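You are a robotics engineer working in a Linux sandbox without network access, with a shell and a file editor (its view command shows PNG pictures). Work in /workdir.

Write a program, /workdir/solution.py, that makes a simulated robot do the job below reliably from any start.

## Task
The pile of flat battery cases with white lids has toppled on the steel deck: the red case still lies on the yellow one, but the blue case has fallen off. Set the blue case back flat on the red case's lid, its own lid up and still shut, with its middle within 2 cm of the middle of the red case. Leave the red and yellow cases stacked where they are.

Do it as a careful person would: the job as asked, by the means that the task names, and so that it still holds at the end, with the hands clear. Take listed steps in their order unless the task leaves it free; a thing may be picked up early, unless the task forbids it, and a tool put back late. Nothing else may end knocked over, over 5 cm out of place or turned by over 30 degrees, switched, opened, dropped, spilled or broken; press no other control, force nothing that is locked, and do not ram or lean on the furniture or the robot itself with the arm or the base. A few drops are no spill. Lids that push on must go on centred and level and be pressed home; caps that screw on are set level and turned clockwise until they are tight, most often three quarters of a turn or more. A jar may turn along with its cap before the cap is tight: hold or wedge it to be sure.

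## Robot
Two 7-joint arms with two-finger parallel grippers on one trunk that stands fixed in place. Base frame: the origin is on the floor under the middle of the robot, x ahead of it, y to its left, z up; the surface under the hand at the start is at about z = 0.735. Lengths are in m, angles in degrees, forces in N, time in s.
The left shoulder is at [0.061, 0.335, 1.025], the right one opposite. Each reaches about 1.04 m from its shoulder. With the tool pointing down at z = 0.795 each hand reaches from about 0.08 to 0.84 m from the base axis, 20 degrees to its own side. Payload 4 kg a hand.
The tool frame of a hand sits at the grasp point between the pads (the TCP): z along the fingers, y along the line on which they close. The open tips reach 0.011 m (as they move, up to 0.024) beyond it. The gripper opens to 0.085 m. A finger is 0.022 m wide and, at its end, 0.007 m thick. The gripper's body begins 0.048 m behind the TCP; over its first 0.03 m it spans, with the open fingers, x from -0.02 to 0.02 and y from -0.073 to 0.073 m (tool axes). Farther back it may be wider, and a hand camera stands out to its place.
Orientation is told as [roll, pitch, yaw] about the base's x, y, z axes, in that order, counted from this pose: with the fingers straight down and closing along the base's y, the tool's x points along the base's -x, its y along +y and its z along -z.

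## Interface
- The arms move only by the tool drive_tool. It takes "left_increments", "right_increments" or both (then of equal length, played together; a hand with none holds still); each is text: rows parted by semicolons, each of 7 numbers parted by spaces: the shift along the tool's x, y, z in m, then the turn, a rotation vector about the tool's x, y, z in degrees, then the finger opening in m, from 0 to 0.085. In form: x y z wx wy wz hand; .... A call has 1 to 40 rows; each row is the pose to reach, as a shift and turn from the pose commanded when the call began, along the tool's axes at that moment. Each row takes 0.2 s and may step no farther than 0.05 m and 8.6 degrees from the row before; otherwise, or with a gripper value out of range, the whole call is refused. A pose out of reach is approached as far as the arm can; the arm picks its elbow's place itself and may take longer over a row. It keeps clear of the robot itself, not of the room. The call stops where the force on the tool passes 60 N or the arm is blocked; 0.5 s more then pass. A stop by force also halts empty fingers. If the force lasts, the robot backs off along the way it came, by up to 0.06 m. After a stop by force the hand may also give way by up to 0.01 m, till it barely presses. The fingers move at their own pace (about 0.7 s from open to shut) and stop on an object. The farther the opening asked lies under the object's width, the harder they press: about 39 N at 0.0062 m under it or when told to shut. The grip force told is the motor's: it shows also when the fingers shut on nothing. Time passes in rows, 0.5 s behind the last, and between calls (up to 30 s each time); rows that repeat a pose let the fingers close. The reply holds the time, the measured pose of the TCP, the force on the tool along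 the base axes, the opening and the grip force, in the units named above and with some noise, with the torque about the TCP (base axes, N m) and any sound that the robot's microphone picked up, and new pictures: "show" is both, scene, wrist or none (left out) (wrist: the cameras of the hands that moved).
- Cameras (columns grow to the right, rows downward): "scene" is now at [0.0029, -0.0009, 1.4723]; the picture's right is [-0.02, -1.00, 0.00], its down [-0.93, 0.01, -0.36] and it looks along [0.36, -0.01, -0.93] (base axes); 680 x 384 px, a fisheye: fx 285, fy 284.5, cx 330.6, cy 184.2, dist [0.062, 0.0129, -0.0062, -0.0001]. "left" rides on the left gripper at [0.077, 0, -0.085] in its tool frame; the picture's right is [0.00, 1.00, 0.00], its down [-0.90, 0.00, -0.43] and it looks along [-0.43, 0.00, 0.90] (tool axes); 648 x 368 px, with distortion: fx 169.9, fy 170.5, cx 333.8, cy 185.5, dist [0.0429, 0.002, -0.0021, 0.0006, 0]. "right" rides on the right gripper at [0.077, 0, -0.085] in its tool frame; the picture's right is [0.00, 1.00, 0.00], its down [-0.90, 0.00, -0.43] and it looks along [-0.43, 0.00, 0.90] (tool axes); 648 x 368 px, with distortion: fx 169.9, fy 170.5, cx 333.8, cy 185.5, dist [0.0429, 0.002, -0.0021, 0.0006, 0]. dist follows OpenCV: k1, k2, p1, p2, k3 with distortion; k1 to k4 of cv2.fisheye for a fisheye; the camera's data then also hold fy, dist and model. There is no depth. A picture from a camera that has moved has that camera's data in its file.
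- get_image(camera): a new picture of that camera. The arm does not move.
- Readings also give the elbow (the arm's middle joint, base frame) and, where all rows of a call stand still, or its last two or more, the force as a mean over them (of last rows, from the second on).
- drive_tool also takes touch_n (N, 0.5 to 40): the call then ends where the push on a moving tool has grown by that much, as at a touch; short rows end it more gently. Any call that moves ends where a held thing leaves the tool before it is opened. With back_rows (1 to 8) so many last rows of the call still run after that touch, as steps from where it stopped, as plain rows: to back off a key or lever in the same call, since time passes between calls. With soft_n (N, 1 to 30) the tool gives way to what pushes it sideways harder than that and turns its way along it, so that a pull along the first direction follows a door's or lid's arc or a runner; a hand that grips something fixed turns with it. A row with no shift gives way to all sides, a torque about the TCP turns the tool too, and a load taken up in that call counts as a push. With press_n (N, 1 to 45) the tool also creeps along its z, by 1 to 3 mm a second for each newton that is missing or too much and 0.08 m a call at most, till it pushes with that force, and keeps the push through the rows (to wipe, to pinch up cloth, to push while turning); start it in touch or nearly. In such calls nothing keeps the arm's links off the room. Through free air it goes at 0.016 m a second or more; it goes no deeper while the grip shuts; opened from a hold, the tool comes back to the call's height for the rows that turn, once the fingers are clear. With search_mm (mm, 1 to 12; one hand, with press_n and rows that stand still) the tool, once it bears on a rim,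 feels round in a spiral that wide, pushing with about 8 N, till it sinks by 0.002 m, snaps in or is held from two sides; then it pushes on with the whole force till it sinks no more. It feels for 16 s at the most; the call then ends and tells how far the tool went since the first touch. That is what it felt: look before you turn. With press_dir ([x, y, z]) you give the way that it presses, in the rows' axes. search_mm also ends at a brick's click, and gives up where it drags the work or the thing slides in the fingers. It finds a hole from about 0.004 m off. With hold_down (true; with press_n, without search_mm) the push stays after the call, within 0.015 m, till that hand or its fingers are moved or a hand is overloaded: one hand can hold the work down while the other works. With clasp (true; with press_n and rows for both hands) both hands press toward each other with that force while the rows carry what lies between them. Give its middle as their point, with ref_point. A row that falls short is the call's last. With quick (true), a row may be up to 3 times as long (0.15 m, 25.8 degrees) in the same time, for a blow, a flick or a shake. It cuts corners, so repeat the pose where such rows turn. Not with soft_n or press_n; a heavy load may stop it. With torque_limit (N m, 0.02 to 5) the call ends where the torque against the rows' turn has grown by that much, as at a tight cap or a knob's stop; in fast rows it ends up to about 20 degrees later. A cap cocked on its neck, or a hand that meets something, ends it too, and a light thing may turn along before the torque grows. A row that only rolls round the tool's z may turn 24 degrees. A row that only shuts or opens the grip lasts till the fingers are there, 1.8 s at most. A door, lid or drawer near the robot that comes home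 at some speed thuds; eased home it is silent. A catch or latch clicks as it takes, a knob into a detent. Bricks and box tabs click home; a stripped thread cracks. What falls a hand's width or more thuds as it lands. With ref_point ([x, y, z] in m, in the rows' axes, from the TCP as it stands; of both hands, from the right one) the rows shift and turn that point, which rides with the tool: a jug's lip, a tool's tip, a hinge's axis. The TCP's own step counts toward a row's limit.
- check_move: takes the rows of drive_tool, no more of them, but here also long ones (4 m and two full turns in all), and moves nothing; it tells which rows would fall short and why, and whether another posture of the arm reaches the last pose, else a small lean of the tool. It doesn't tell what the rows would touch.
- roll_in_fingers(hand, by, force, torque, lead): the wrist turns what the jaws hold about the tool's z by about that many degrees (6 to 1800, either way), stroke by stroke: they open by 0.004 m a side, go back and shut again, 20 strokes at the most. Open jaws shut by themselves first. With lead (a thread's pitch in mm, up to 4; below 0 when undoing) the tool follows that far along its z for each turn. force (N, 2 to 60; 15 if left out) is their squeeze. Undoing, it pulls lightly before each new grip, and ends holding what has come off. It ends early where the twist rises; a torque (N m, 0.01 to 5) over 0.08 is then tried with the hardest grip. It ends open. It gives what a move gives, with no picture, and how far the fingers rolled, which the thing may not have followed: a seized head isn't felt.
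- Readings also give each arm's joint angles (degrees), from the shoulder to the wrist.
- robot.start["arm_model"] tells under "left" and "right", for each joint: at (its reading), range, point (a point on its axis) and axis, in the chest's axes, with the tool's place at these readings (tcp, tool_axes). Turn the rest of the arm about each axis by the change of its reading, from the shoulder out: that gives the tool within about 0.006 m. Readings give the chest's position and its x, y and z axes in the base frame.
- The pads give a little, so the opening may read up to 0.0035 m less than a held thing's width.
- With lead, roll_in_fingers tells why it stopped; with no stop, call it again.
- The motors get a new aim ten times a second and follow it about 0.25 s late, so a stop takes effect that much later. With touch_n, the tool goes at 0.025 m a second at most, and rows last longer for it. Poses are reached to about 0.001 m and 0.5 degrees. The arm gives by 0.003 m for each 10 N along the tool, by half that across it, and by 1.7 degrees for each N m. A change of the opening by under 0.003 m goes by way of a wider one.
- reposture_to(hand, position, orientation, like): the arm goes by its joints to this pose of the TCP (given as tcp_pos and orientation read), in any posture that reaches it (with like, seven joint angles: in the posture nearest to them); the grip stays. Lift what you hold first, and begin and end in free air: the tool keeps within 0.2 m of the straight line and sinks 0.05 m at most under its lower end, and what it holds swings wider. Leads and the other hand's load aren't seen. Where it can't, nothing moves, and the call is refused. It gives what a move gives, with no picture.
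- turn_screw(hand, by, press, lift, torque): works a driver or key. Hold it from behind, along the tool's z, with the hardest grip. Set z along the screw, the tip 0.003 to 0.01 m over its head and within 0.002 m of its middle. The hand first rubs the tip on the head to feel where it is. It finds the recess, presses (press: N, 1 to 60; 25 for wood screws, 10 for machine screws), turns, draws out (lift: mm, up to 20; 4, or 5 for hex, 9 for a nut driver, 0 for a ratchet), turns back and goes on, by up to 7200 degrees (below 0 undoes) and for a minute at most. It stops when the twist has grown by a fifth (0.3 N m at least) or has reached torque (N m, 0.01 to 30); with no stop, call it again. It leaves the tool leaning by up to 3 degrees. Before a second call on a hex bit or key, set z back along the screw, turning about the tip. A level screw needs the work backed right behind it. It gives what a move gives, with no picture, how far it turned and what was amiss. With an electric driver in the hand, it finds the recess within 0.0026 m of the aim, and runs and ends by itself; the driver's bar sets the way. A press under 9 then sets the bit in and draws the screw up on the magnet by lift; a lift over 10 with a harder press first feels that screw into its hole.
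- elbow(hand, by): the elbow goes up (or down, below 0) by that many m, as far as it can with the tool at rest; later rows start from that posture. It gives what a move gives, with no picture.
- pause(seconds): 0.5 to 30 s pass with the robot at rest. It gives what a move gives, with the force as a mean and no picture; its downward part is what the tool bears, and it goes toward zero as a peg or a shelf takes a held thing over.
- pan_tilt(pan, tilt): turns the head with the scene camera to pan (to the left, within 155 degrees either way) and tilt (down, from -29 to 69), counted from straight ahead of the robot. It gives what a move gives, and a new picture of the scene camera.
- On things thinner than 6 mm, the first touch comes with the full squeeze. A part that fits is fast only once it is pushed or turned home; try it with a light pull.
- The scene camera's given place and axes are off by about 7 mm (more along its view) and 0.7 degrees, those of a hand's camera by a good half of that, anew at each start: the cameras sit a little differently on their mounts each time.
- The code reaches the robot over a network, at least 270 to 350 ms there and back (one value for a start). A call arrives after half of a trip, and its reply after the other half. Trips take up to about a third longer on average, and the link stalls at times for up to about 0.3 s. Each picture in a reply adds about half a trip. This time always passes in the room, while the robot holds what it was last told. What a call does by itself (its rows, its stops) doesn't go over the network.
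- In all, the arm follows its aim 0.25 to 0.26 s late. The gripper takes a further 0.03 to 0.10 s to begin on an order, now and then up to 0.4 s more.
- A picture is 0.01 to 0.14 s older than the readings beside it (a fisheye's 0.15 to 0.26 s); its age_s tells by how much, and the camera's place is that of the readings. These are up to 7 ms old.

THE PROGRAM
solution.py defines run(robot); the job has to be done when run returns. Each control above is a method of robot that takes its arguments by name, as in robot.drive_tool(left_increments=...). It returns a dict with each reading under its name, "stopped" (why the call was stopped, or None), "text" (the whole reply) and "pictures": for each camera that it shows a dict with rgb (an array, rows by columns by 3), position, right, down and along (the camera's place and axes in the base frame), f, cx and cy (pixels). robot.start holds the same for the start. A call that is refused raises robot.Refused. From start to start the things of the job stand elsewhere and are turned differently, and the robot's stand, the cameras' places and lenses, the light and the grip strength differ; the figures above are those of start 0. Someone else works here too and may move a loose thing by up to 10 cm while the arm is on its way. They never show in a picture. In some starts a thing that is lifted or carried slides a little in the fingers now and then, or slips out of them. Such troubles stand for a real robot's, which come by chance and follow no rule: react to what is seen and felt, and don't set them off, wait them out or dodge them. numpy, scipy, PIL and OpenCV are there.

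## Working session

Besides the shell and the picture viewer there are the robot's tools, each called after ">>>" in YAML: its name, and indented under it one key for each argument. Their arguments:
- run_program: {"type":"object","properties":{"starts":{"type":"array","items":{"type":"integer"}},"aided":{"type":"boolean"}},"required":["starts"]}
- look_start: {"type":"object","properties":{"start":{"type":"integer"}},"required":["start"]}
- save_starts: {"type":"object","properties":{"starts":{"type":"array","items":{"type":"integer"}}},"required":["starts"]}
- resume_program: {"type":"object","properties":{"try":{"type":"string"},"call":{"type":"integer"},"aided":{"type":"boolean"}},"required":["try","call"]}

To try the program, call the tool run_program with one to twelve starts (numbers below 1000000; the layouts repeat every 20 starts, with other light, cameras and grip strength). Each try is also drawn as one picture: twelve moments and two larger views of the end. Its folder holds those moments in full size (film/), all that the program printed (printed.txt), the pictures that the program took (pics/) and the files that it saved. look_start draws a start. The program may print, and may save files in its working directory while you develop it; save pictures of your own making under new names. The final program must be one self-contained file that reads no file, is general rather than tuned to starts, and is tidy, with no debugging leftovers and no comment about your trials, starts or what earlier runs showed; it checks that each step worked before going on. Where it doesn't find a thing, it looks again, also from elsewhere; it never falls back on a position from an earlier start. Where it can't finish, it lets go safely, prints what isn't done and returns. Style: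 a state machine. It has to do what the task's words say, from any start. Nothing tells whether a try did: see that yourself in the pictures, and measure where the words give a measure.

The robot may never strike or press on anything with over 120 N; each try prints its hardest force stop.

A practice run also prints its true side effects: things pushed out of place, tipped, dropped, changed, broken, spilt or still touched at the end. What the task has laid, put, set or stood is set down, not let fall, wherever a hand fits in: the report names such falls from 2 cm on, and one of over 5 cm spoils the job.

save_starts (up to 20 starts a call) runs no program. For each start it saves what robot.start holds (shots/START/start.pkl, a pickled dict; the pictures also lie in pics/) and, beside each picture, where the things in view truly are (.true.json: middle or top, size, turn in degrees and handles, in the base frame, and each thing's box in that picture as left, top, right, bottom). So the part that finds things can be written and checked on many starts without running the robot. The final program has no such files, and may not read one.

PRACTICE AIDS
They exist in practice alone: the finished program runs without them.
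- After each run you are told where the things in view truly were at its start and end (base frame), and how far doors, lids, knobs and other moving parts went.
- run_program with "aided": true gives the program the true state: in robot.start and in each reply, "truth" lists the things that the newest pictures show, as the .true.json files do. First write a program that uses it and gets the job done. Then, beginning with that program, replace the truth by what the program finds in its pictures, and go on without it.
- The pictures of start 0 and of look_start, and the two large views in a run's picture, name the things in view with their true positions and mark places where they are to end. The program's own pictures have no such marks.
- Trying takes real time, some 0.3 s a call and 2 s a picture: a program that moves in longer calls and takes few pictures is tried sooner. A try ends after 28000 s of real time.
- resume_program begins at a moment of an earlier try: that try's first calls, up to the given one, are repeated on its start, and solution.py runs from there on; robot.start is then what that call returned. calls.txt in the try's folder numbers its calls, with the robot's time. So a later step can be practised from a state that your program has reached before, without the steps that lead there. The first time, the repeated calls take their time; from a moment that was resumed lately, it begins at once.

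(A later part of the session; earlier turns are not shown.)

View /workdir/pics/z.png

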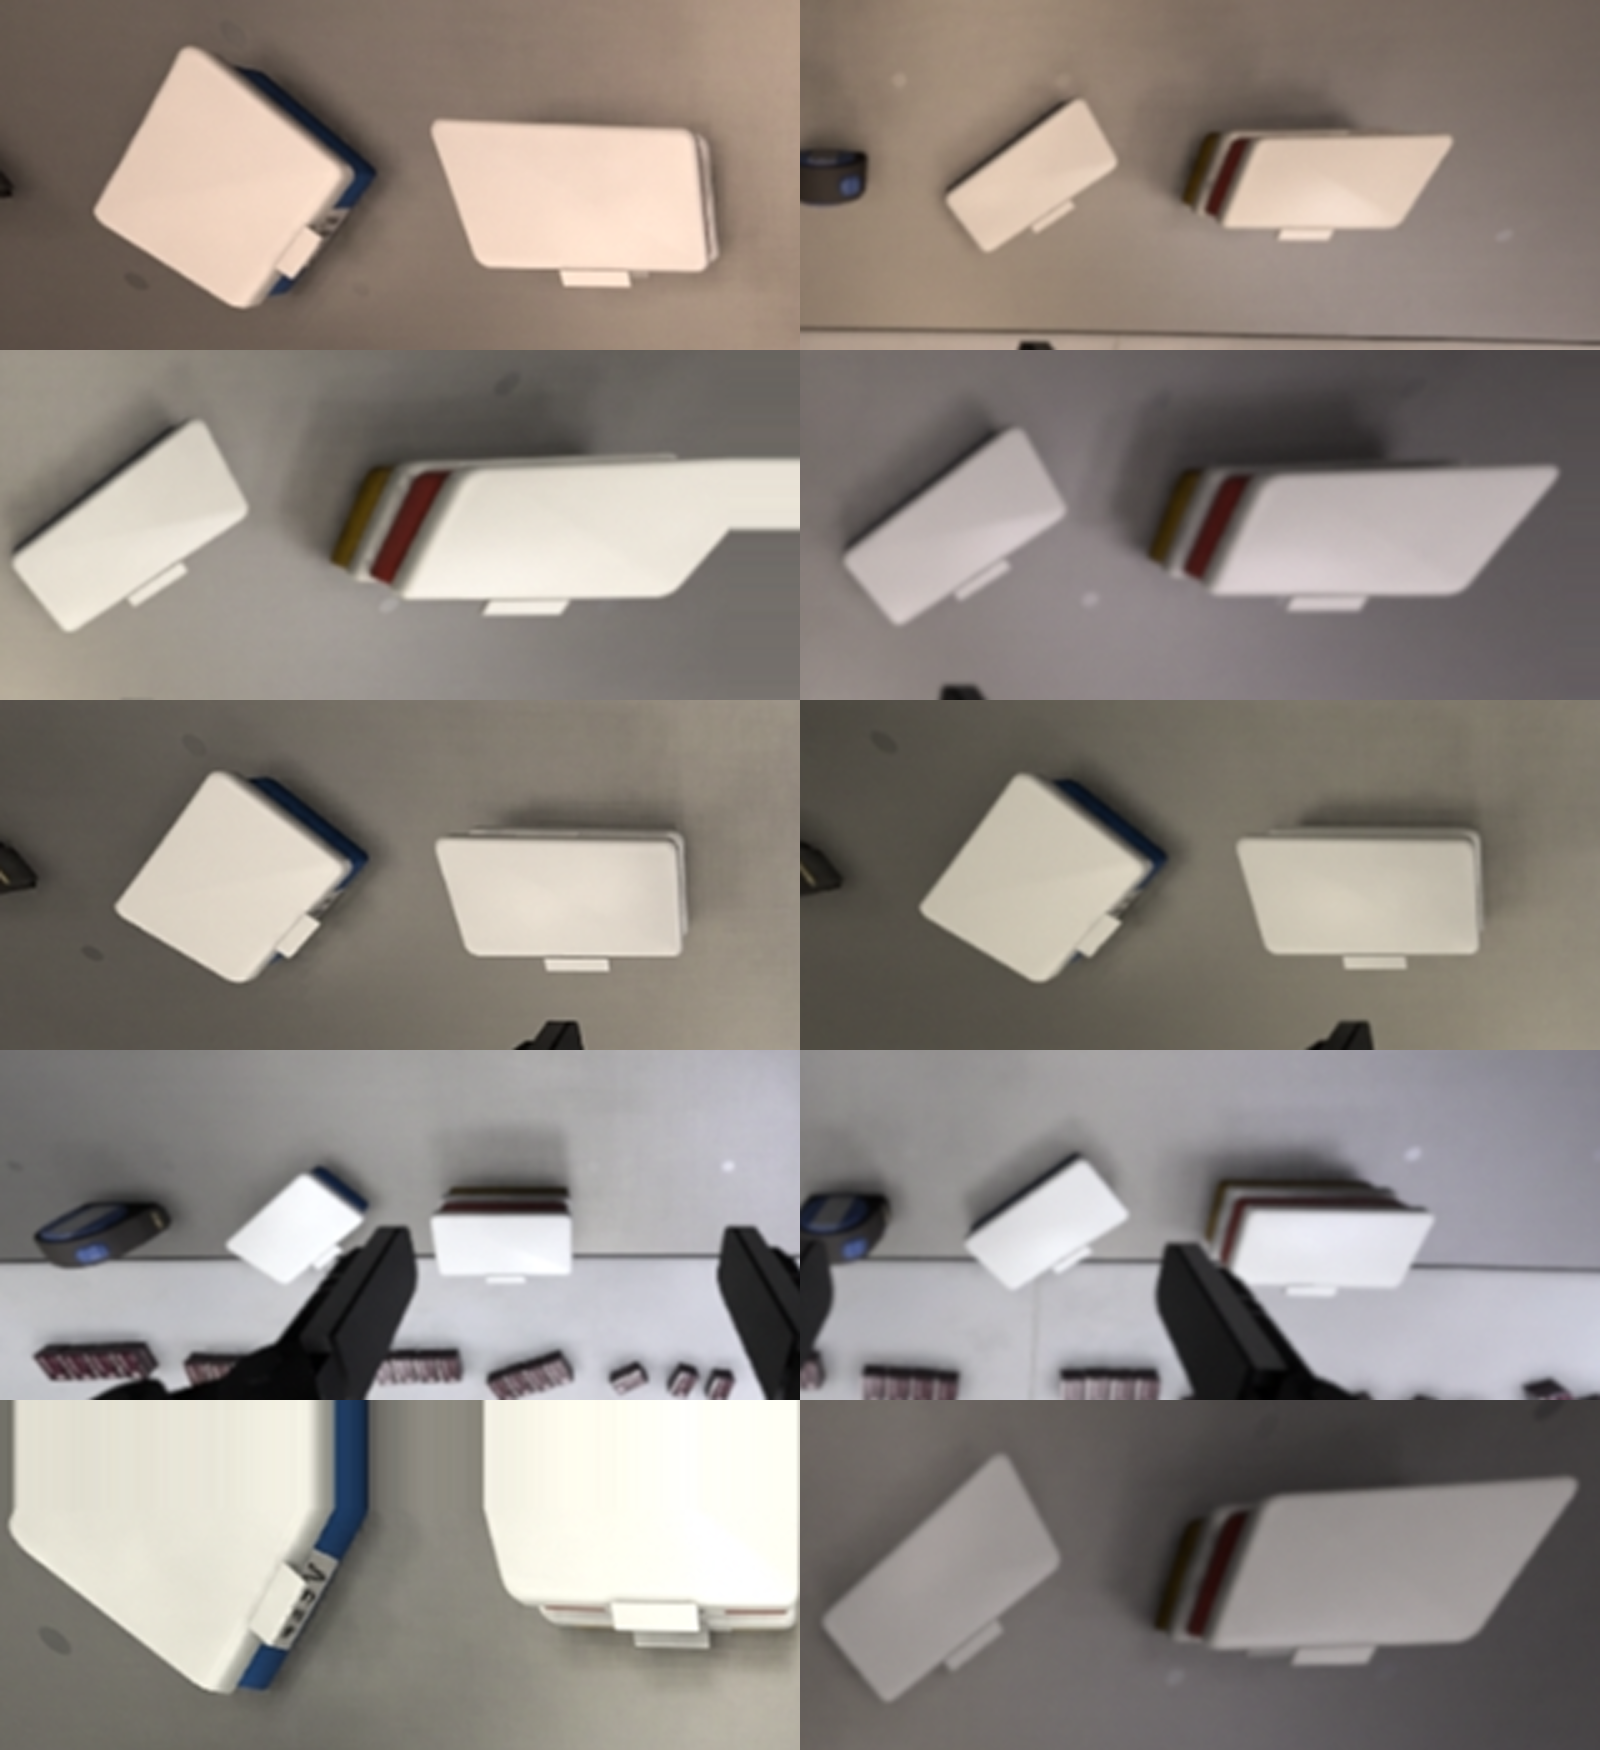

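```bash
cd /workdir; python3 - <<'E'
import pickle
for s in range(20):
    st=pickle.load(open(f'shots/{s}/start.pkl','rb'))
    print(s,st['left_joint angles'],st['right_joint angles'],[ (round(p['f']),round(p['cx']),round(p['cy']),p['rgb'].shape[:2],p['model']) for p in st['pictures'].values()])
E
cat > lib.py <<'E'
import numpy as np, cv2
from scipy.spatial.transform import Rotation as Rot
R0=np.diag([-1.,1.,-1.])
def ori(rpy): return Rot.from_euler('xyz',rpy,degrees=True).as_matrix()@R0
class Bot:
    def __init__(s,robot):
        s.r=robot; s.last=robot.start; s.grip={h:min(0.085,robot.start[h+'_grip_width']) for h in('left','right')}
    def pose(s,h): return np.array(s.last[h+'_tcp_pos']),ori(s.last[h+'_orientation'])
    def rows(s,h,p,R,grip,step,ang,hold):
        p0,Ra=s.pose(h)
        d=Ra.T@(np.array(p)-p0); w=np.degrees(Rot.from_matrix(Ra.T@R).as_rotvec())
        n=int(max(1,np.ceil(np.linalg.norm(d)/step),np.ceil(np.linalg.norm(w)/ang)))
        fr=list(np.arange(1,n+1)/n)+[1]*hold
        return ';'.join(' '.join('%.5f'%v for v in [*(d*f),*(w*f),grip]) for f in fr)
    def move(s,h,p=None,R=None,grip=None,step=0.04,ang=8,hold=0,**kw):
        p0,Ra=s.pose(h)
        if p is None:p=p0
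        if R is None:R=Ra
        if grip is not None:s.grip[h]=grip
        s.last=s.r.drive_tool(**{h+'_increments':s.rows(h,p,R,s.grip[h],step,ang,hold)},**kw)
        L=s.last
        print(h,'t',L['clock'],L[h+'_tcp_pos'],L[h+'_orientation'],'F',L[h+'_force'],'T',L[h+'_wrist_torque'],'w',L[h+'_grip_width'],L[h+'_grip_force'],'J',L[h+'_joint angles'],L['stopped'])
        return L
E
cat > exp1.py <<'E'
def cases(tr): return [t for t in tr if 'case' in t['name']]
def run(robot):
    b=Bot(robot)
    T=robot.start['truth']
    print(type(T)); 
    if isinstance(T,dict): T=T['things']
    blue=[t for t in T if t['name']=='battery case' and abs(t['yaw']-130)<5][0]
    c=np.array(blue['centre']); yaw=blue['yaw']
    u=np.array([np.cos(np.radians(yaw)),np.sin(np.radians(yaw)),0]); v=np.array([u[1],-u[0],0])
    top=np.array([c[0],c[1],0.765])
    R=ori([0,0,yaw])
    b.move('right',top+[0,0,0.15],R,show='both')
    print(b.last['text'])
    b.move('right',top+[0,0,0.08],R,show='wrist')
    g=top-0.036*u
    b.move('right',g+[0,0,0.04],R,show='wrist')
    # left hand as a side camera
    Rl=ori([-60,0,0])@np.eye(3)
    Rl=Rot.from_euler('z',-90,degrees=True).as_matrix()@ori([0,-25,0])
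    print(robot.check_move(left_increments=b.rows('left',top+[0.0,0.13,0.09],Rl,0.085,0.04,8,0))['text'])
    b.move('left',top+[0.03,0.14,0.11],ori([0,0,0]),show='wrist')
    b.move('right',g+[0,0,-0.008],R,step=0.01,touch_n=5,show='both')
    print(cases(b.last['truth']))
    b.move('right',grip=0.066,hold=3,show='both')
    print(b.last['text']);print(cases(b.last['truth']))
    robot.get_image(camera='left')
    p,_=b.pose('right')
    b.move('right',p+[0,0,0.015],step=0.005,hold=3,show='both')
    print(b.last['text']);print(cases(b.last['truth']))
    robot.get_image(camera='left')
    b.move('right',p+[0,0,0.04],step=0.01,hold=5,show='both')
    print(b.last['text']);print(cases(b.last['truth']))
    robot.get_image(camera='left')
E
cat lib.py exp1.py > solution.py
```

```text
0 [5.7, 34.4, -30.7, 78.3, 17.6, 72.0, 142.6] [46.3, 22.0, 73.6, 93.5, -21.4, 80.6, -150.2] [(285, 331, 184, (384, 680), 'fisheye'), (170, 334, 186, (368, 648), 'radial'), (170, 334, 186, (368, 648), 'radial')]
1 [12.3, 35.7, -27.2, 70.0, 15.9, 77.9, 141.6] [38.9, 27.9, 66.0, 91.3, -26.0, 77.8, -149.8] [(285, 331, 184, (384, 680), 'fisheye'), (170, 334, 186, (368, 648), 'radial'), (170, 334, 186, (368, 648), 'radial')]
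2 [-5.8, 31.2, -36.6, 87.8, 19.5, 67.5, 145.6] [-29.0, 44.8, -63.9, 82.5, 40.4, 77.6, 143.3] [(285, 331, 184, (384, 680), 'fisheye'), (170, 334, 186, (368, 648), 'radial'), (170, 334, 186, (368, 648), 'radial')]
3 [-0.5, 33.9, -38.0, 79.3, 20.9, 73.9, 141.4] [-27.9, 41.7, -61.5, 79.4, 36.5, 79.9, 146.5] [(285, 331, 184, (384, 680), 'fisheye'), (170, 334, 186, (368, 648), 'radial'), (170, 334, 186, (368, 648), 'radial')]
4 [8.6, 23.3, -32.5, 82.4, 12.6, 77.9, 138.4] [24.7, 46.3, 63.7, 78.6, -41.2, 79.8, -141.4] [(285, 331, 184, (384, 680), 'fisheye'), (170, 334, 186, (368, 648), 'radial'), (170, 334, 186, (368, 648), 'radial')]
5 [-32.8, 49.3, -76.0, 81.3, 47.6, 85.1, 138.5] [-1.3, 35.3, -39.0, 82.0, 22.7, 70.6, 140.0] [(285, 331, 184, (384, 680), 'fisheye'), (170, 334, 186, (368, 648), 'radial'), (170, 334, 186, (368, 648), 'radial')]
6 [-4.9, 27.9, -36.5, 79.3, 16.6, 78.1, 148.2] [-18.7, 28.7, -53.6, 80.8, 23.0, 81.9, 145.4] [(285, 331, 184, (384, 680), 'fisheye'), (170, 334, 186, (368, 648), 'radial'), (170, 334, 186, (368, 648), 'radial')]
7 [3.4, 31.7, -29.4, 80.9, 15.8, 71.5, 145.8] [-38.5, 36.1, -80.8, 87.8, 35.7, 86.4, 137.2] [(285, 331, 184, (384, 680), 'fisheye'), (170, 334, 186, (368, 648), 'radial'), (170, 334, 186, (368, 648), 'radial')]
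8 [-8.1, 30.0, 37.9, 70.3, -18.0, 85.5, -136.5] [33.7, 30.8, -7.5, 78.9, 4.0, 70.6, 138.6] [(285, 331, 184, (384, 680), 'fisheye'), (170, 334, 186, (368, 648), 'radial'), (170, 334, 186, (368, 648), 'radial')]
9 [2.3, 32.0, -29.6, 83.4, 16.3, 68.9, 145.9] [-35.0, 35.4, -77.6, 85.8, 34.5, 86.3, 137.6] [(285, 331, 184, (384, 680), 'fisheye'), (170, 334, 186, (368, 648), 'radial'), (170, 334, 186, (368, 648), 'radial')]
10 [25.3, 32.2, -19.4, 83.0, 11.1, 66.7, 133.8] [-9.1, 29.7, 31.9, 81.5, -15.9, 73.2, -137.9] [(285, 331, 184, (384, 680), 'fisheye'), (170, 334, 186, (368, 648), 'radial'), (170, 334, 186, (368, 648), 'radial')]
11 [-28.3, 36.6, -48.8, 87.5, 28.7, 69.1, 154.6] [2.2, 32.8, -33.7, 78.7, 18.3, 74.0, 143.4] [(285, 331, 184, (384, 680), 'fisheye'), (170, 334, 186, (368, 648), 'radial'), (170, 334, 186, (368, 648), 'radial')]
12 [25.2, 29.5, -18.0, 80.7, 9.2, 71.2, 136.0] [14.6, 36.8, 51.3, 77.2, -28.4, 79.1, -143.7] [(285, 331, 184, (384, 680), 'fisheye'), (170, 334, 186, (368, 648), 'radial'), (170, 334, 186, (368, 648), 'radial')]
13 [-2.1, 33.4, -38.7, 81.0, 21.1, 72.9, 141.8] [-34.1, 40.3, -61.0, 86.5, 35.9, 74.6, 149.2] [(285, 331, 184, (384, 680), 'fisheye'), (170, 334, 186, (368, 648), 'radial'), (170, 334, 186, (368, 648), 'radial')]
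14 [40.0, 33.5, -0.1, 78.4, 0.1, 68.2, 139.8] [-12.3, 27.2, 30.2, 79.4, -13.7, 76.9, -137.2] [(285, 331, 184, (384, 680), 'fisheye'), (170, 334, 186, (368, 648), 'radial'), (170, 334, 186, (368, 648), 'radial')]
15 [-4.3, 35.7, -42.7, 83.1, 24.8, 70.9, 138.8] [-31.0, 39.6, -61.2, 81.1, 34.7, 79.3, 149.2] [(285, 331, 184, (384, 680), 'fisheye'), (170, 334, 186, (368, 648), 'radial'), (170, 334, 186, (368, 648), 'radial')]
16 [-10.6, 25.2, -38.1, 83.2, 15.7, 77.0, 151.6] [-18.7, 28.5, -52.7, 81.9, 22.6, 80.6, 145.8] [(285, 331, 184, (384, 680), 'fisheye'), (170, 334, 186, (368, 648), 'radial'), (170, 334, 186, (368, 648), 'radial')]
17 [-29.7, 40.0, -80.9, 81.9, 39.4, 90.4, 131.8] [-6.0, 31.3, -42.6, 78.8, 21.1, 77.9, 143.3] [(285, 331, 184, (384, 680), 'fisheye'), (170, 334, 186, (368, 648), 'radial'), (170, 334, 186, (368, 648), 'radial')]
18 [-27.5, 30.4, -44.7, 81.2, 21.4, 77.1, 162.0] [5.4, 36.2, -34.2, 76.5, 20.3, 73.4, 139.8] [(285, 331, 184, (384, 680), 'fisheye'), (170, 334, 186, (368, 648), 'radial'), (170, 334, 186, (368, 648), 'radial')]
19 [2.8, 24.4, -41.2, 82.1, 16.0, 79.4, 135.7] [-17.1, 29.1, -48.7, 86.9, 22.4, 74.1, 145.8] [(285, 331, 184, (384, 680), 'fisheye'), (170, 334, 186, (368, 648), 'radial'), (170, 334, 186, (368, 648), 'radial')]
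```

>>> run_program:
  starts: [0]
  aided: true

```text
start 0: the program ran to its end; ended at 22 s after 12 calls; force stops 0; side effects: case/cap is still touched; picture: runs/002_start0/film.png
truly, at the start (base frame, m): battery case middle [0.47, -0.223, 0.748], turned 130.0 degrees; battery case middle [0.465, -0.003, 0.778], turned 90.0 degrees; case lid middle [0.47, -0.003, 0.79], turned 90.0 degrees; case lid middle [0.47, -0.003, 0.76], turned 90.0 degrees; battery case middle [0.465, -0.003, 0.748], turned 90.0 degrees; tape measure middle [0.465, -0.403, 0.768], turned 90.0 degrees; case lid middle [0.474, -0.22, 0.76], turned 130.0 degrees; block battery middle [0.821, 0.048, 0.744], turned 93.0 degrees; block battery middle [0.827, 0.19, 0.744], turned 114.0 degrees; block battery middle [0.822, 0.02, 0.744], turned 93.0 degrees; block battery middle [0.839, 0.165, 0.744], turned 115.0 degrees; block battery middle [0.849, 0.139, 0.744], turned 113.0 degrees; block battery middle [0.822, -0.008, 0.744], turned 93.0 degrees; block battery middle [0.862, 0.114, 0.744], turned 114.0 degrees; block battery middle [0.824, -0.035, 0.744], turned 94.0 degrees; block battery middle [0.845, 0.281, 0.744], turned 35.0 degrees
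truly, at the end (base frame, m): battery case middle [0.47, -0.222, 0.789], turned 130.0 degrees; battery case middle [0.465, -0.003, 0.778], turned 90.0 degrees; case lid middle [0.474, -0.219, 0.801], turned 130.0 degrees; case lid middle [0.47, -0.003, 0.79], turned 90.0 degrees; case lid middle [0.47, -0.003, 0.76], turned 90.0 degrees; tape measure middle [0.465, -0.403, 0.768], turned 90.0 degrees; battery case middle [0.465, -0.003, 0.748], turned 90.0 degrees; block battery middle [0.797, -0.333, 0.744], turned 90.0 degrees; block battery middle [0.82, -0.263, 0.744], turned 84.0 degrees; block battery middle [0.823, -0.236, 0.744], turned 85.0 degrees; block battery middle [0.825, -0.208, 0.744], turned 84.0 degrees; block battery middle [0.829, -0.18, 0.744], turned 84.0 degrees; block battery middle [0.824, -0.035, 0.744], turned 94.0 degrees; block battery middle [0.822, -0.008, 0.744], turned 93.0 degrees; block battery middle [0.822, 0.02, 0.744], turned 93.0 degrees; block battery middle [0.821, 0.048, 0.744], turned 93.0 degrees
.0, 'tilt': 0, 'foot_top_z': [0.765, 0.791]}, {'name': 'case lid', 'centre': [0.474, -0.221, 0.775], 'size': [0.135, 0.082, 0.01], 'yaw': 130.0, 'tilt': 0, 'foot_top_z': [0.77, 0.78]}, {'name': 'case lid', 'centre': [0.47, -0.003, 0.79], 'size': [0.135, 0.082, 0.01], 'yaw': 90.0, 'tilt': 0, 'foot_top_z': [0.785, 0.795]}, {'name': 'case lid', 'centre': [0.47, -0.003, 0.76], 'size': [0.135, 0.082, 0.01], 'yaw': 90.0, 'tilt': 0, 'foot_top_z': [0.755, 0.765]}, {'name': 'battery case', 'centre': [0.465, -0.003, 0.748], 'size': [0.128, 0.066, 0.026], 'yaw': 90.0, 'tilt': 0, 'foot_top_z': [0.735, 0.761]}]
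right t 20.7 [0.4936, -0.2495, 0.7975] [0.4, 0.2, 130.0] F [0.2, -1.1, -0.5] T [-0.04, 0.01, -0.03] w 0.0727 37.3 J [28.0, 39.0, 25.8, 106.9, -24.7, 40.0, -37.9] None
clock: 20.7
left_tcp_pos: [0.4983, -0.0826, 0.877]
left_orientation: [0.0, 0.0, 0.0]
left_force: [1.0, -0.2, 0.6]
left_mean force: [-0.1, 0.07, -0.2]
left_wrist_torque: [0.01, 0.0, 0.02]
left_grip_width: 0.0853
left_grip_force: 0.1
left_joint angles: [30.8, 50.9, -27.5, 64.1, 22.5, 69.9, 122.9]
left_elbow: [0.3426, 0.168, 1.2929]
right_tcp_pos: [0.4936, -0.2495, 0.7975]
right_orientation: [0.4, 0.2, 130.0]
right_force: [0.2, -1.1, -0.5]
right_mean force: [-0.15, 0.14, -0.53]
right_wrist_torque: [-0.04, 0.01, -0.03]
right_grip_width: 0.0727
right_grip_force: 37.3
right_joint angles: [28.0, 39.0, 25.8, 106.9, -24.7, 40.0, -37.9]
right_elbow: [0.3006, -0.2116, 1.3523]
right joints allow a turn about the tool's z of: [170.0, -290.0]
chest position: [0.0002, -0.0001, 1.0248]
chest axes: [[1.0, 0.0, 0.0], [0.0, 1.0, 0.0], [0.0, 0.0, 1.0]]
head pan, tilt: [-0.9, 68.8]
[{'name': 'battery case', 'centre': [0.47, -0.222, 0.789], 'size': [0.128, 0.066, 0.026], 'yaw': 130.0, 'tilt': 0, 'foot_top_z': [0.776, 0.802]}, {'name': 'battery case', 'centre': [0.465, -0.003, 0.778], 'size': [0.128, 0.066, 0.026], 'yaw': 90.0, 'tilt': 0, 'foot_top_z': [0.765, 0.791]}, {'name': 'case lid', 'centre': [0.474, -0.219, 0.801], 'size': [0.135, 0.082, 0.01], 'yaw': 130.0, 'tilt': 0, 'foot_top_z': [0.796, 0.806]}, {'name': 'case lid', 'centre': [0.47, -0.003, 0.79], 'size': [0.135, 0.082, 0.01], 'yaw': 90.0, 'tilt': 0, 'foot_top_z': [0.785, 0.795]}, {'name': 'case lid', 'centre': [0.47, -0.003, 0.76], 'size': [0.135, 0.082, 0.01], 'yaw': 90.0, 'tilt': 0, 'foot_top_z': [0.755, 0.765]}, {'name': 'battery case', 'centre': [0.465, -0.003, 0.748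], 'size': [0.128, 0.066, 0.026], 'yaw': 90.0, 'tilt': 0, 'foot_top_z': [0.735, 0.761]}]
```

```bash
cd /workdir/runs/002_start0; ls . pics film; cat calls.txt; grep -E "^(left|right) t|mean force|allow|sound|click" printed.txt
```

```text
.:
calls.txt
film
film.png
pics
printed.txt
solution.py

film:
00_0s.png
01_4s.png
02_4s.png
03_10s.png
04_12s.png
05_12s.png
06_14s.png
07_14s.png
08_18s.png
09_21s.png
10_21s.png
11_22s.png

pics:
000_left.json
000_left.png
000_right.json
000_right.png
000_scene.json
000_scene.png
001_right.json
001_right.png
001_scene.json
001_scene.png
002_right.json
002_right.png
003_right.json
003_right.png
005_left.json
005_left.png
007_right.json
007_right.png
007_scene.json
007_scene.png
008_right.json
008_right.png
008_scene.json
008_scene.png
009_left.json
009_left.png
010_right.json
010_right.png
010_scene.json
010_scene.png
011_left.json
011_left.png
012_right.json
012_right.png
012_scene.json
012_scene.png
013_left.json
013_left.png
1 4.2 s drive_tool
2 5.7 s drive_tool
3 7.1 s drive_tool
4 7.5 s check_move
5 9.6 s drive_tool
6 12.4 s drive_tool
7 14.5 s drive_tool
8 15.2 s get_image
9 17.5 s drive_tool
10 18.1 s get_image
11 20.7 s drive_tool
12 21.4 s get_image
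right t 4.2 [0.4696, -0.2245, 0.9155] [0.1, 0.3, 130.1] F [1.0, -0.2, 0.7] T [0.01, 0.01, -0.01] w 0.0853 0.1 J [36.7, 25.3, 31.1, 103.4, -15.2, 55.4, -49.3] None
right joints allow a turn about the tool's z of: [170.0, -300.0]
right t 5.7 [0.4692, -0.2205, 0.8467] [0.1, -0.5, 129.9] F [0.2, 0.3, -0.5] T [0.0, -0.01, 0.04] w 0.0853 0.1 J [34.8, 32.2, 29.1, 107.9, -21.8, 45.6, -44.0] None
right t 7.1 [0.4944, -0.2506, 0.8028] [-0.4, 0.0, 130.1] F [0.9, -0.3, 0.3] T [0.02, 0.03, 0.01] w 0.0853 0.1 J [27.5, 38.2, 25.8, 107.1, -25.1, 40.1, -36.9] None
left t 9.6 [0.4987, -0.083, 0.8765] [0.2, 0.0, 0.1] F [-0.6, -0.3, -0.5] T [-0.01, 0.06, 0.01] w 0.0853 0.1 J [31.0, 51.1, -27.4, 63.7, 22.6, 70.2, 122.8] None
right t 12.4 [0.4936, -0.2502, 0.7565] [0.4, 0.1, 130.0] F [0.2, -0.4, 0.6] T [0.02, 0.01, -0.01] w 0.0853 0.0 J [25.8, 43.6, 22.8, 107.9, -27.8, 34.3, -35.2] None
right t 14.5 [0.4935, -0.2503, 0.7566] [0.4, 0.2, 130.0] F [0.4, -0.3, 0.0] T [-0.01, 0.0, -0.01] w 0.0727 38.1 J [25.8, 43.6, 22.9, 107.9, -27.7, 34.3, -35.3] None
left_mean force: [0.15, -0.16, -0.16]
right_mean force: [0.13, -0.09, 0.31]
right joints allow a turn about the tool's z of: [170.0, -290.0]
right t 17.5 [0.4935, -0.2515, 0.7715] [0.4, 0.2, 130.0] F [-0.3, -0.1, -1.0] T [0.0, -0.01, -0.02] w 0.0727 37.3 J [26.5, 41.9, 24.0, 107.7, -26.6, 36.3, -36.0] None
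left_mean force: [-0.04, -0.03, 0.01]
right_mean force: [0.17, 0.03, -0.37]
right joints allow a turn about the tool's z of: [170.0, -290.0]
right t 20.7 [0.4936, -0.2495, 0.7975] [0.4, 0.2, 130.0] F [0.2, -1.1, -0.5] T [-0.04, 0.01, -0.03] w 0.0727 37.3 J [28.0, 39.0, 25.8, 106.9, -24.7, 40.0, -37.9] None
left_mean force: [-0.1, 0.07, -0.2]
right_mean force: [-0.15, 0.14, -0.53]
right joints allow a turn about the tool's z of: [170.0, -290.0]
```

View /workdir/runs/002_start0/film.png

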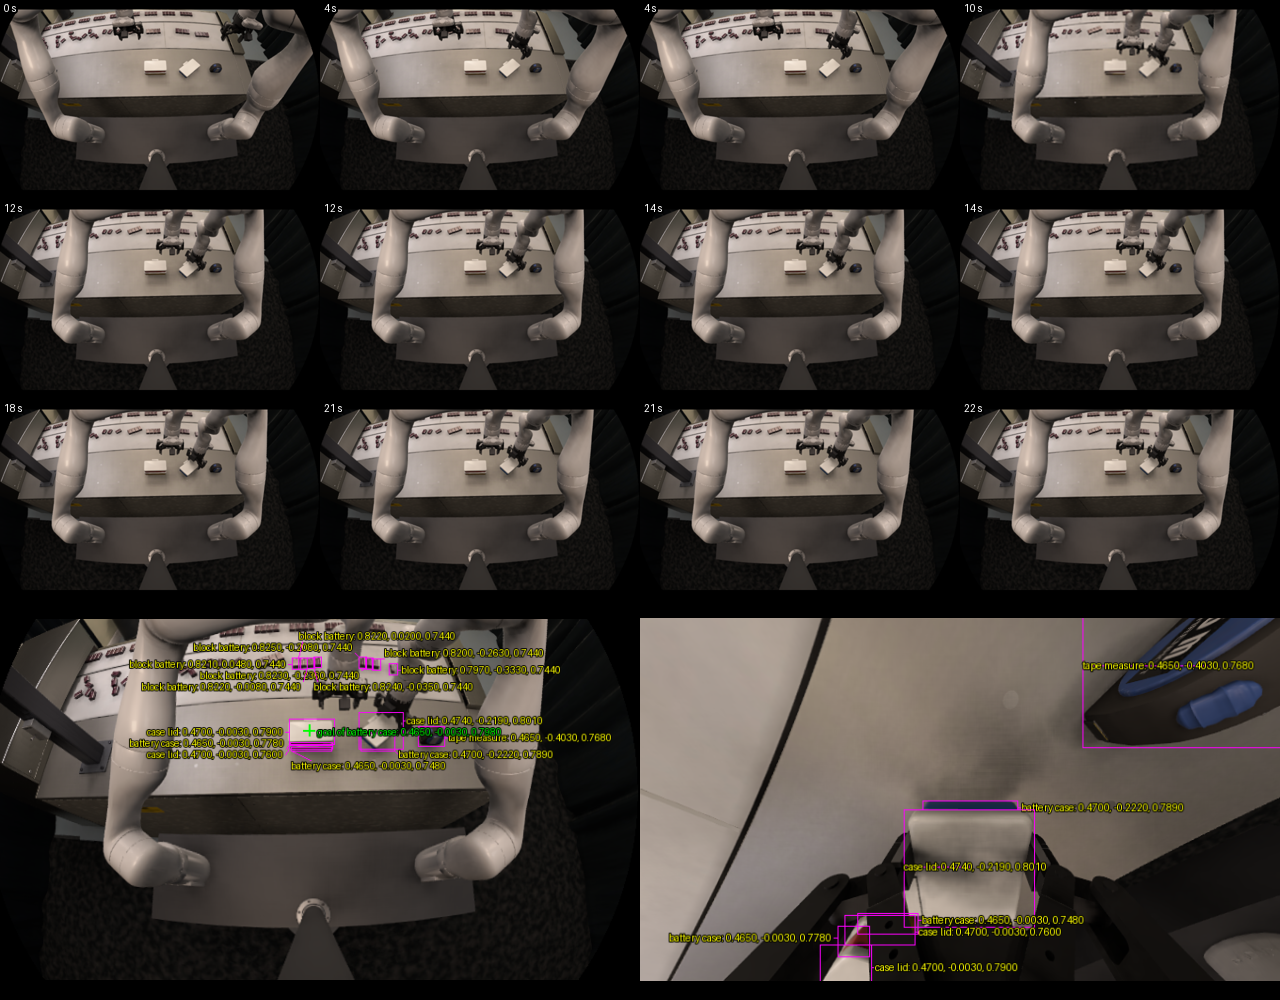

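```bash
cd /workdir; cat > mont.py <<'E'
import sys,numpy as np
from PIL import Image,ImageDraw
out,cols=sys.argv[1],int(sys.argv[2]); fs=sys.argv[3:]
ims=[Image.open(f).convert('RGB') for f in fs]
W=max(i.width for i in ims);H=max(i.height for i in ims)
M=Image.new('RGB',(W*cols,H*((len(ims)+cols-1)//cols)))
for k,(i,f) in enumerate(zip(ims,fs)):
    M.paste(i,(k%cols*W,k//cols*H)); ImageDraw.Draw(M).text((k%cols*W+3,k//cols*H+3),f[-40:],fill=(255,255,0))
M.save(out)
E
cd runs/002_start0/pics; python3 /workdir/mont.py /workdir/pics/a.png 2 001_right.png 002_right.png 003_right.png 007_right.png 008_right.png 012_right.png 009_left.png 013_left.png
```

```text
(no output)
```

View /workdir/pics/a.png

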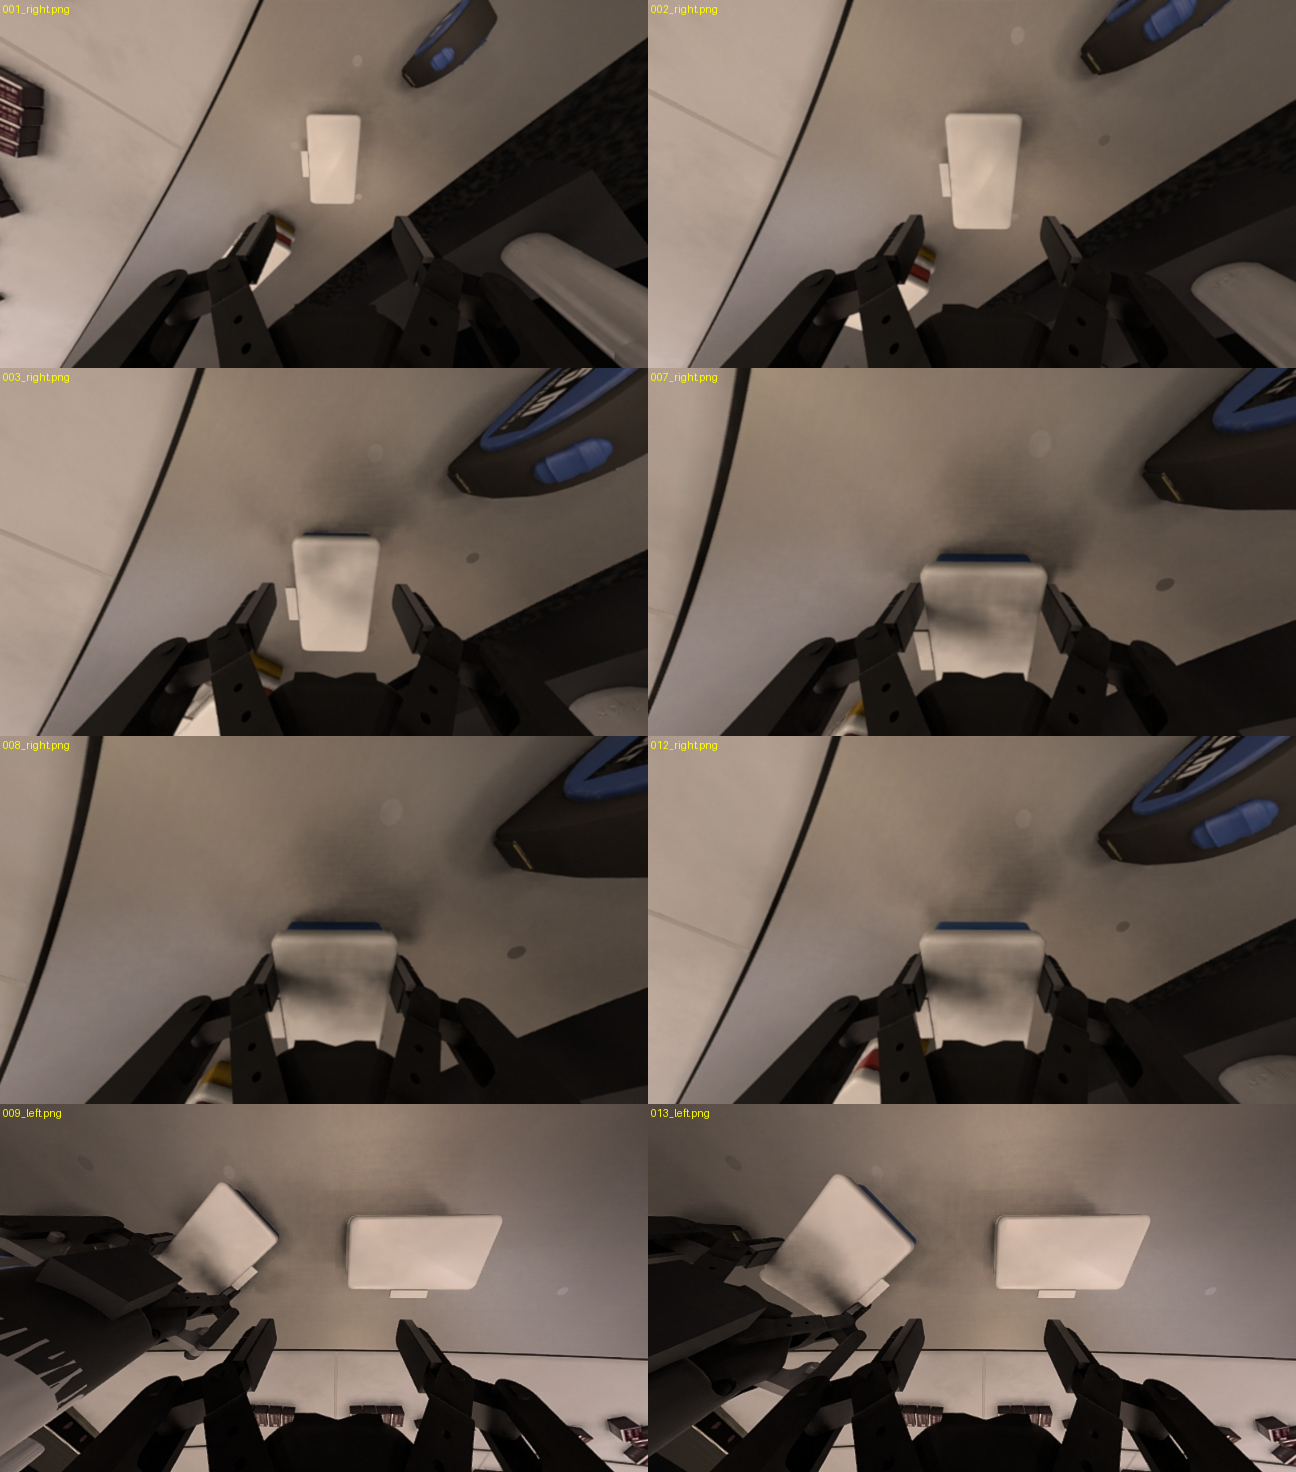

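```bash
cd /workdir; cat > logwrap.py <<'E'

import pickle as _pk
class _Log:
    def __init__(s, r):
        s._r=r; s.start=r.start; s.Refused=r.Refused; s.log=[('start',{},r.start)]
    def __getattr__(s, n):
        f=getattr(s._r,n)
        def g(**k):
            o=f(**k); s.log.append((n,k,o)); return o
        return g
_run=run
def run(robot):
    L=_Log(robot)
    try: _run(L)
    finally: _pk.dump(L.log,open('log.pkl','wb'))
E
cat > exp2.py <<'E'
def U(y): return np.array([np.cos(np.radians(y)),np.sin(np.radians(y)),0])
def run(robot):
    b=Bot(robot)
    S={}
    def upd(r):
        T=r.get('truth') or []
        cs=[t for t in T if t['name']=='battery case']
        print('   truth',[(t['centre'],t['yaw'],t['tilt']) for t in T if t['name'] in('battery case','tape measure')], r['stopped'])
        for l in r['text'].split('\n'):
            if not l.startswith(('left_','right_','chest','head','clock','right joints','left joints')): print('   TEXT',l)
        if 'red' not in S:
            for t in cs:
                if abs(t['centre'][2]-0.778)<0.003: S['red']=t
        for t in cs:
            if 'red' in S and abs(t['yaw']-90)<1 and min(abs(t['centre'][2]-0.778),abs(t['centre'][2]-0.748))<0.002 and t['tilt']==0:
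                if t['centre'][2]>0.76: S['red']=t
            else: S['blue']=t
    def mv(*a,**k):
        r=b.move(*a,**k); upd(r); return r
    upd(robot.start)
    upd(robot.pan_tilt(pan=0,tilt=60))
    red=np.array(S['red']['centre']); blue=np.array(S['blue']['centre'])
    h='right' if (red[1]+blue[1])/2<0.06 else 'left'; o='left' if h=='right' else 'right'
    p,_=b.pose(o)
    p[1]=max(p[1],red[1]+0.3) if o=='left' else min(p[1],blue[1]-0.3)
    p[2]=max(p[2],1.0)
    mv(o,p,hold=2,show='both')
    j7=b.last[h+'_joint angles'][6]; sg=1 if h=='right' else -1
    base=0 if abs(j7+sg*110)<abs(j7-sg*70) else -180
    OFF=0.037
    yr=90+base
    print(robot.check_move(**{h+'_increments':b.rows(h,red+[0,0,0.12],ori([0,0,yr]),0.085,1,60,0)}))
    print(robot.check_move(**{h+'_increments':b.rows(h,red+[0.6,0,0.12],ori([0,0,-yr]),0.085,0.3,60,0)}))
    mv(h,red-OFF*U(yr)+[0,0,0.017+0.10],ori([0,0,yr]),hold=2,show='both')
    for attempt in range(4):
        for dz in (0.10,0.035,0.035):
            blue=np.array(S['blue']['centre']); yb=yr+(S['blue']['yaw']-yr+90)%180-90
            g=blue-OFF*U(yb)+[0,0,0.017]
            mv(h,g+[0,0,dz],ori([0,0,yb]),grip=0.085,hold=2,show='both')
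            if dz<0.05 and np.linalg.norm(np.array(S['blue']['centre'])-blue)<0.003: break
        r=mv(h,g+[0,0,-0.009],step=0.008,touch_n=4,hold=2,show='wrist')
        if r['stopped']: mv(h,g+[0,0,0.1]); continue
        r=mv(h,grip=0.06,hold=3,show='wrist')
        r=mv(h,g+[0,0,0.003],step=0.006,hold=2,show='wrist')
        red=np.array(S['red']['centre'])
        t=red-OFF*U(yr)+[0,0,0.017+0.03]
        ok=True
        for q,y in ((g+[0,0,0.066],yb),((g+t)/2*[1,1,0]+[0,0,t[2]+0.006],(yb+yr)/2),(t+[0,0,0.006],yr)):
            r=mv(h,q,ori([0,0,y]),step=0.02,hold=2,show='both')
            upd(robot.get_image(camera=o))
            if r[h+'_grip_width']<0.068 or r['stopped']: ok=False;break
        if not ok:
            p,_=b.pose(h); mv(h,p+[0,0,0.08],grip=0.085,hold=2,show='both'); continue
        r=mv(h,t+[0,0,-0.016],step=0.002,touch_n=3,show='wrist')
        r=mv(h,grip=0.085,hold=3,show='wrist')
        mv(h,t+[0,0,0.035],step=0.015,hold=2,show='wrist')
        mv(h,t+[0,0,0.10],step=0.03,hold=2,show='both')
        break
E
cat lib.py exp2.py logwrap.py > solution.py
```

```text
(no output)
```

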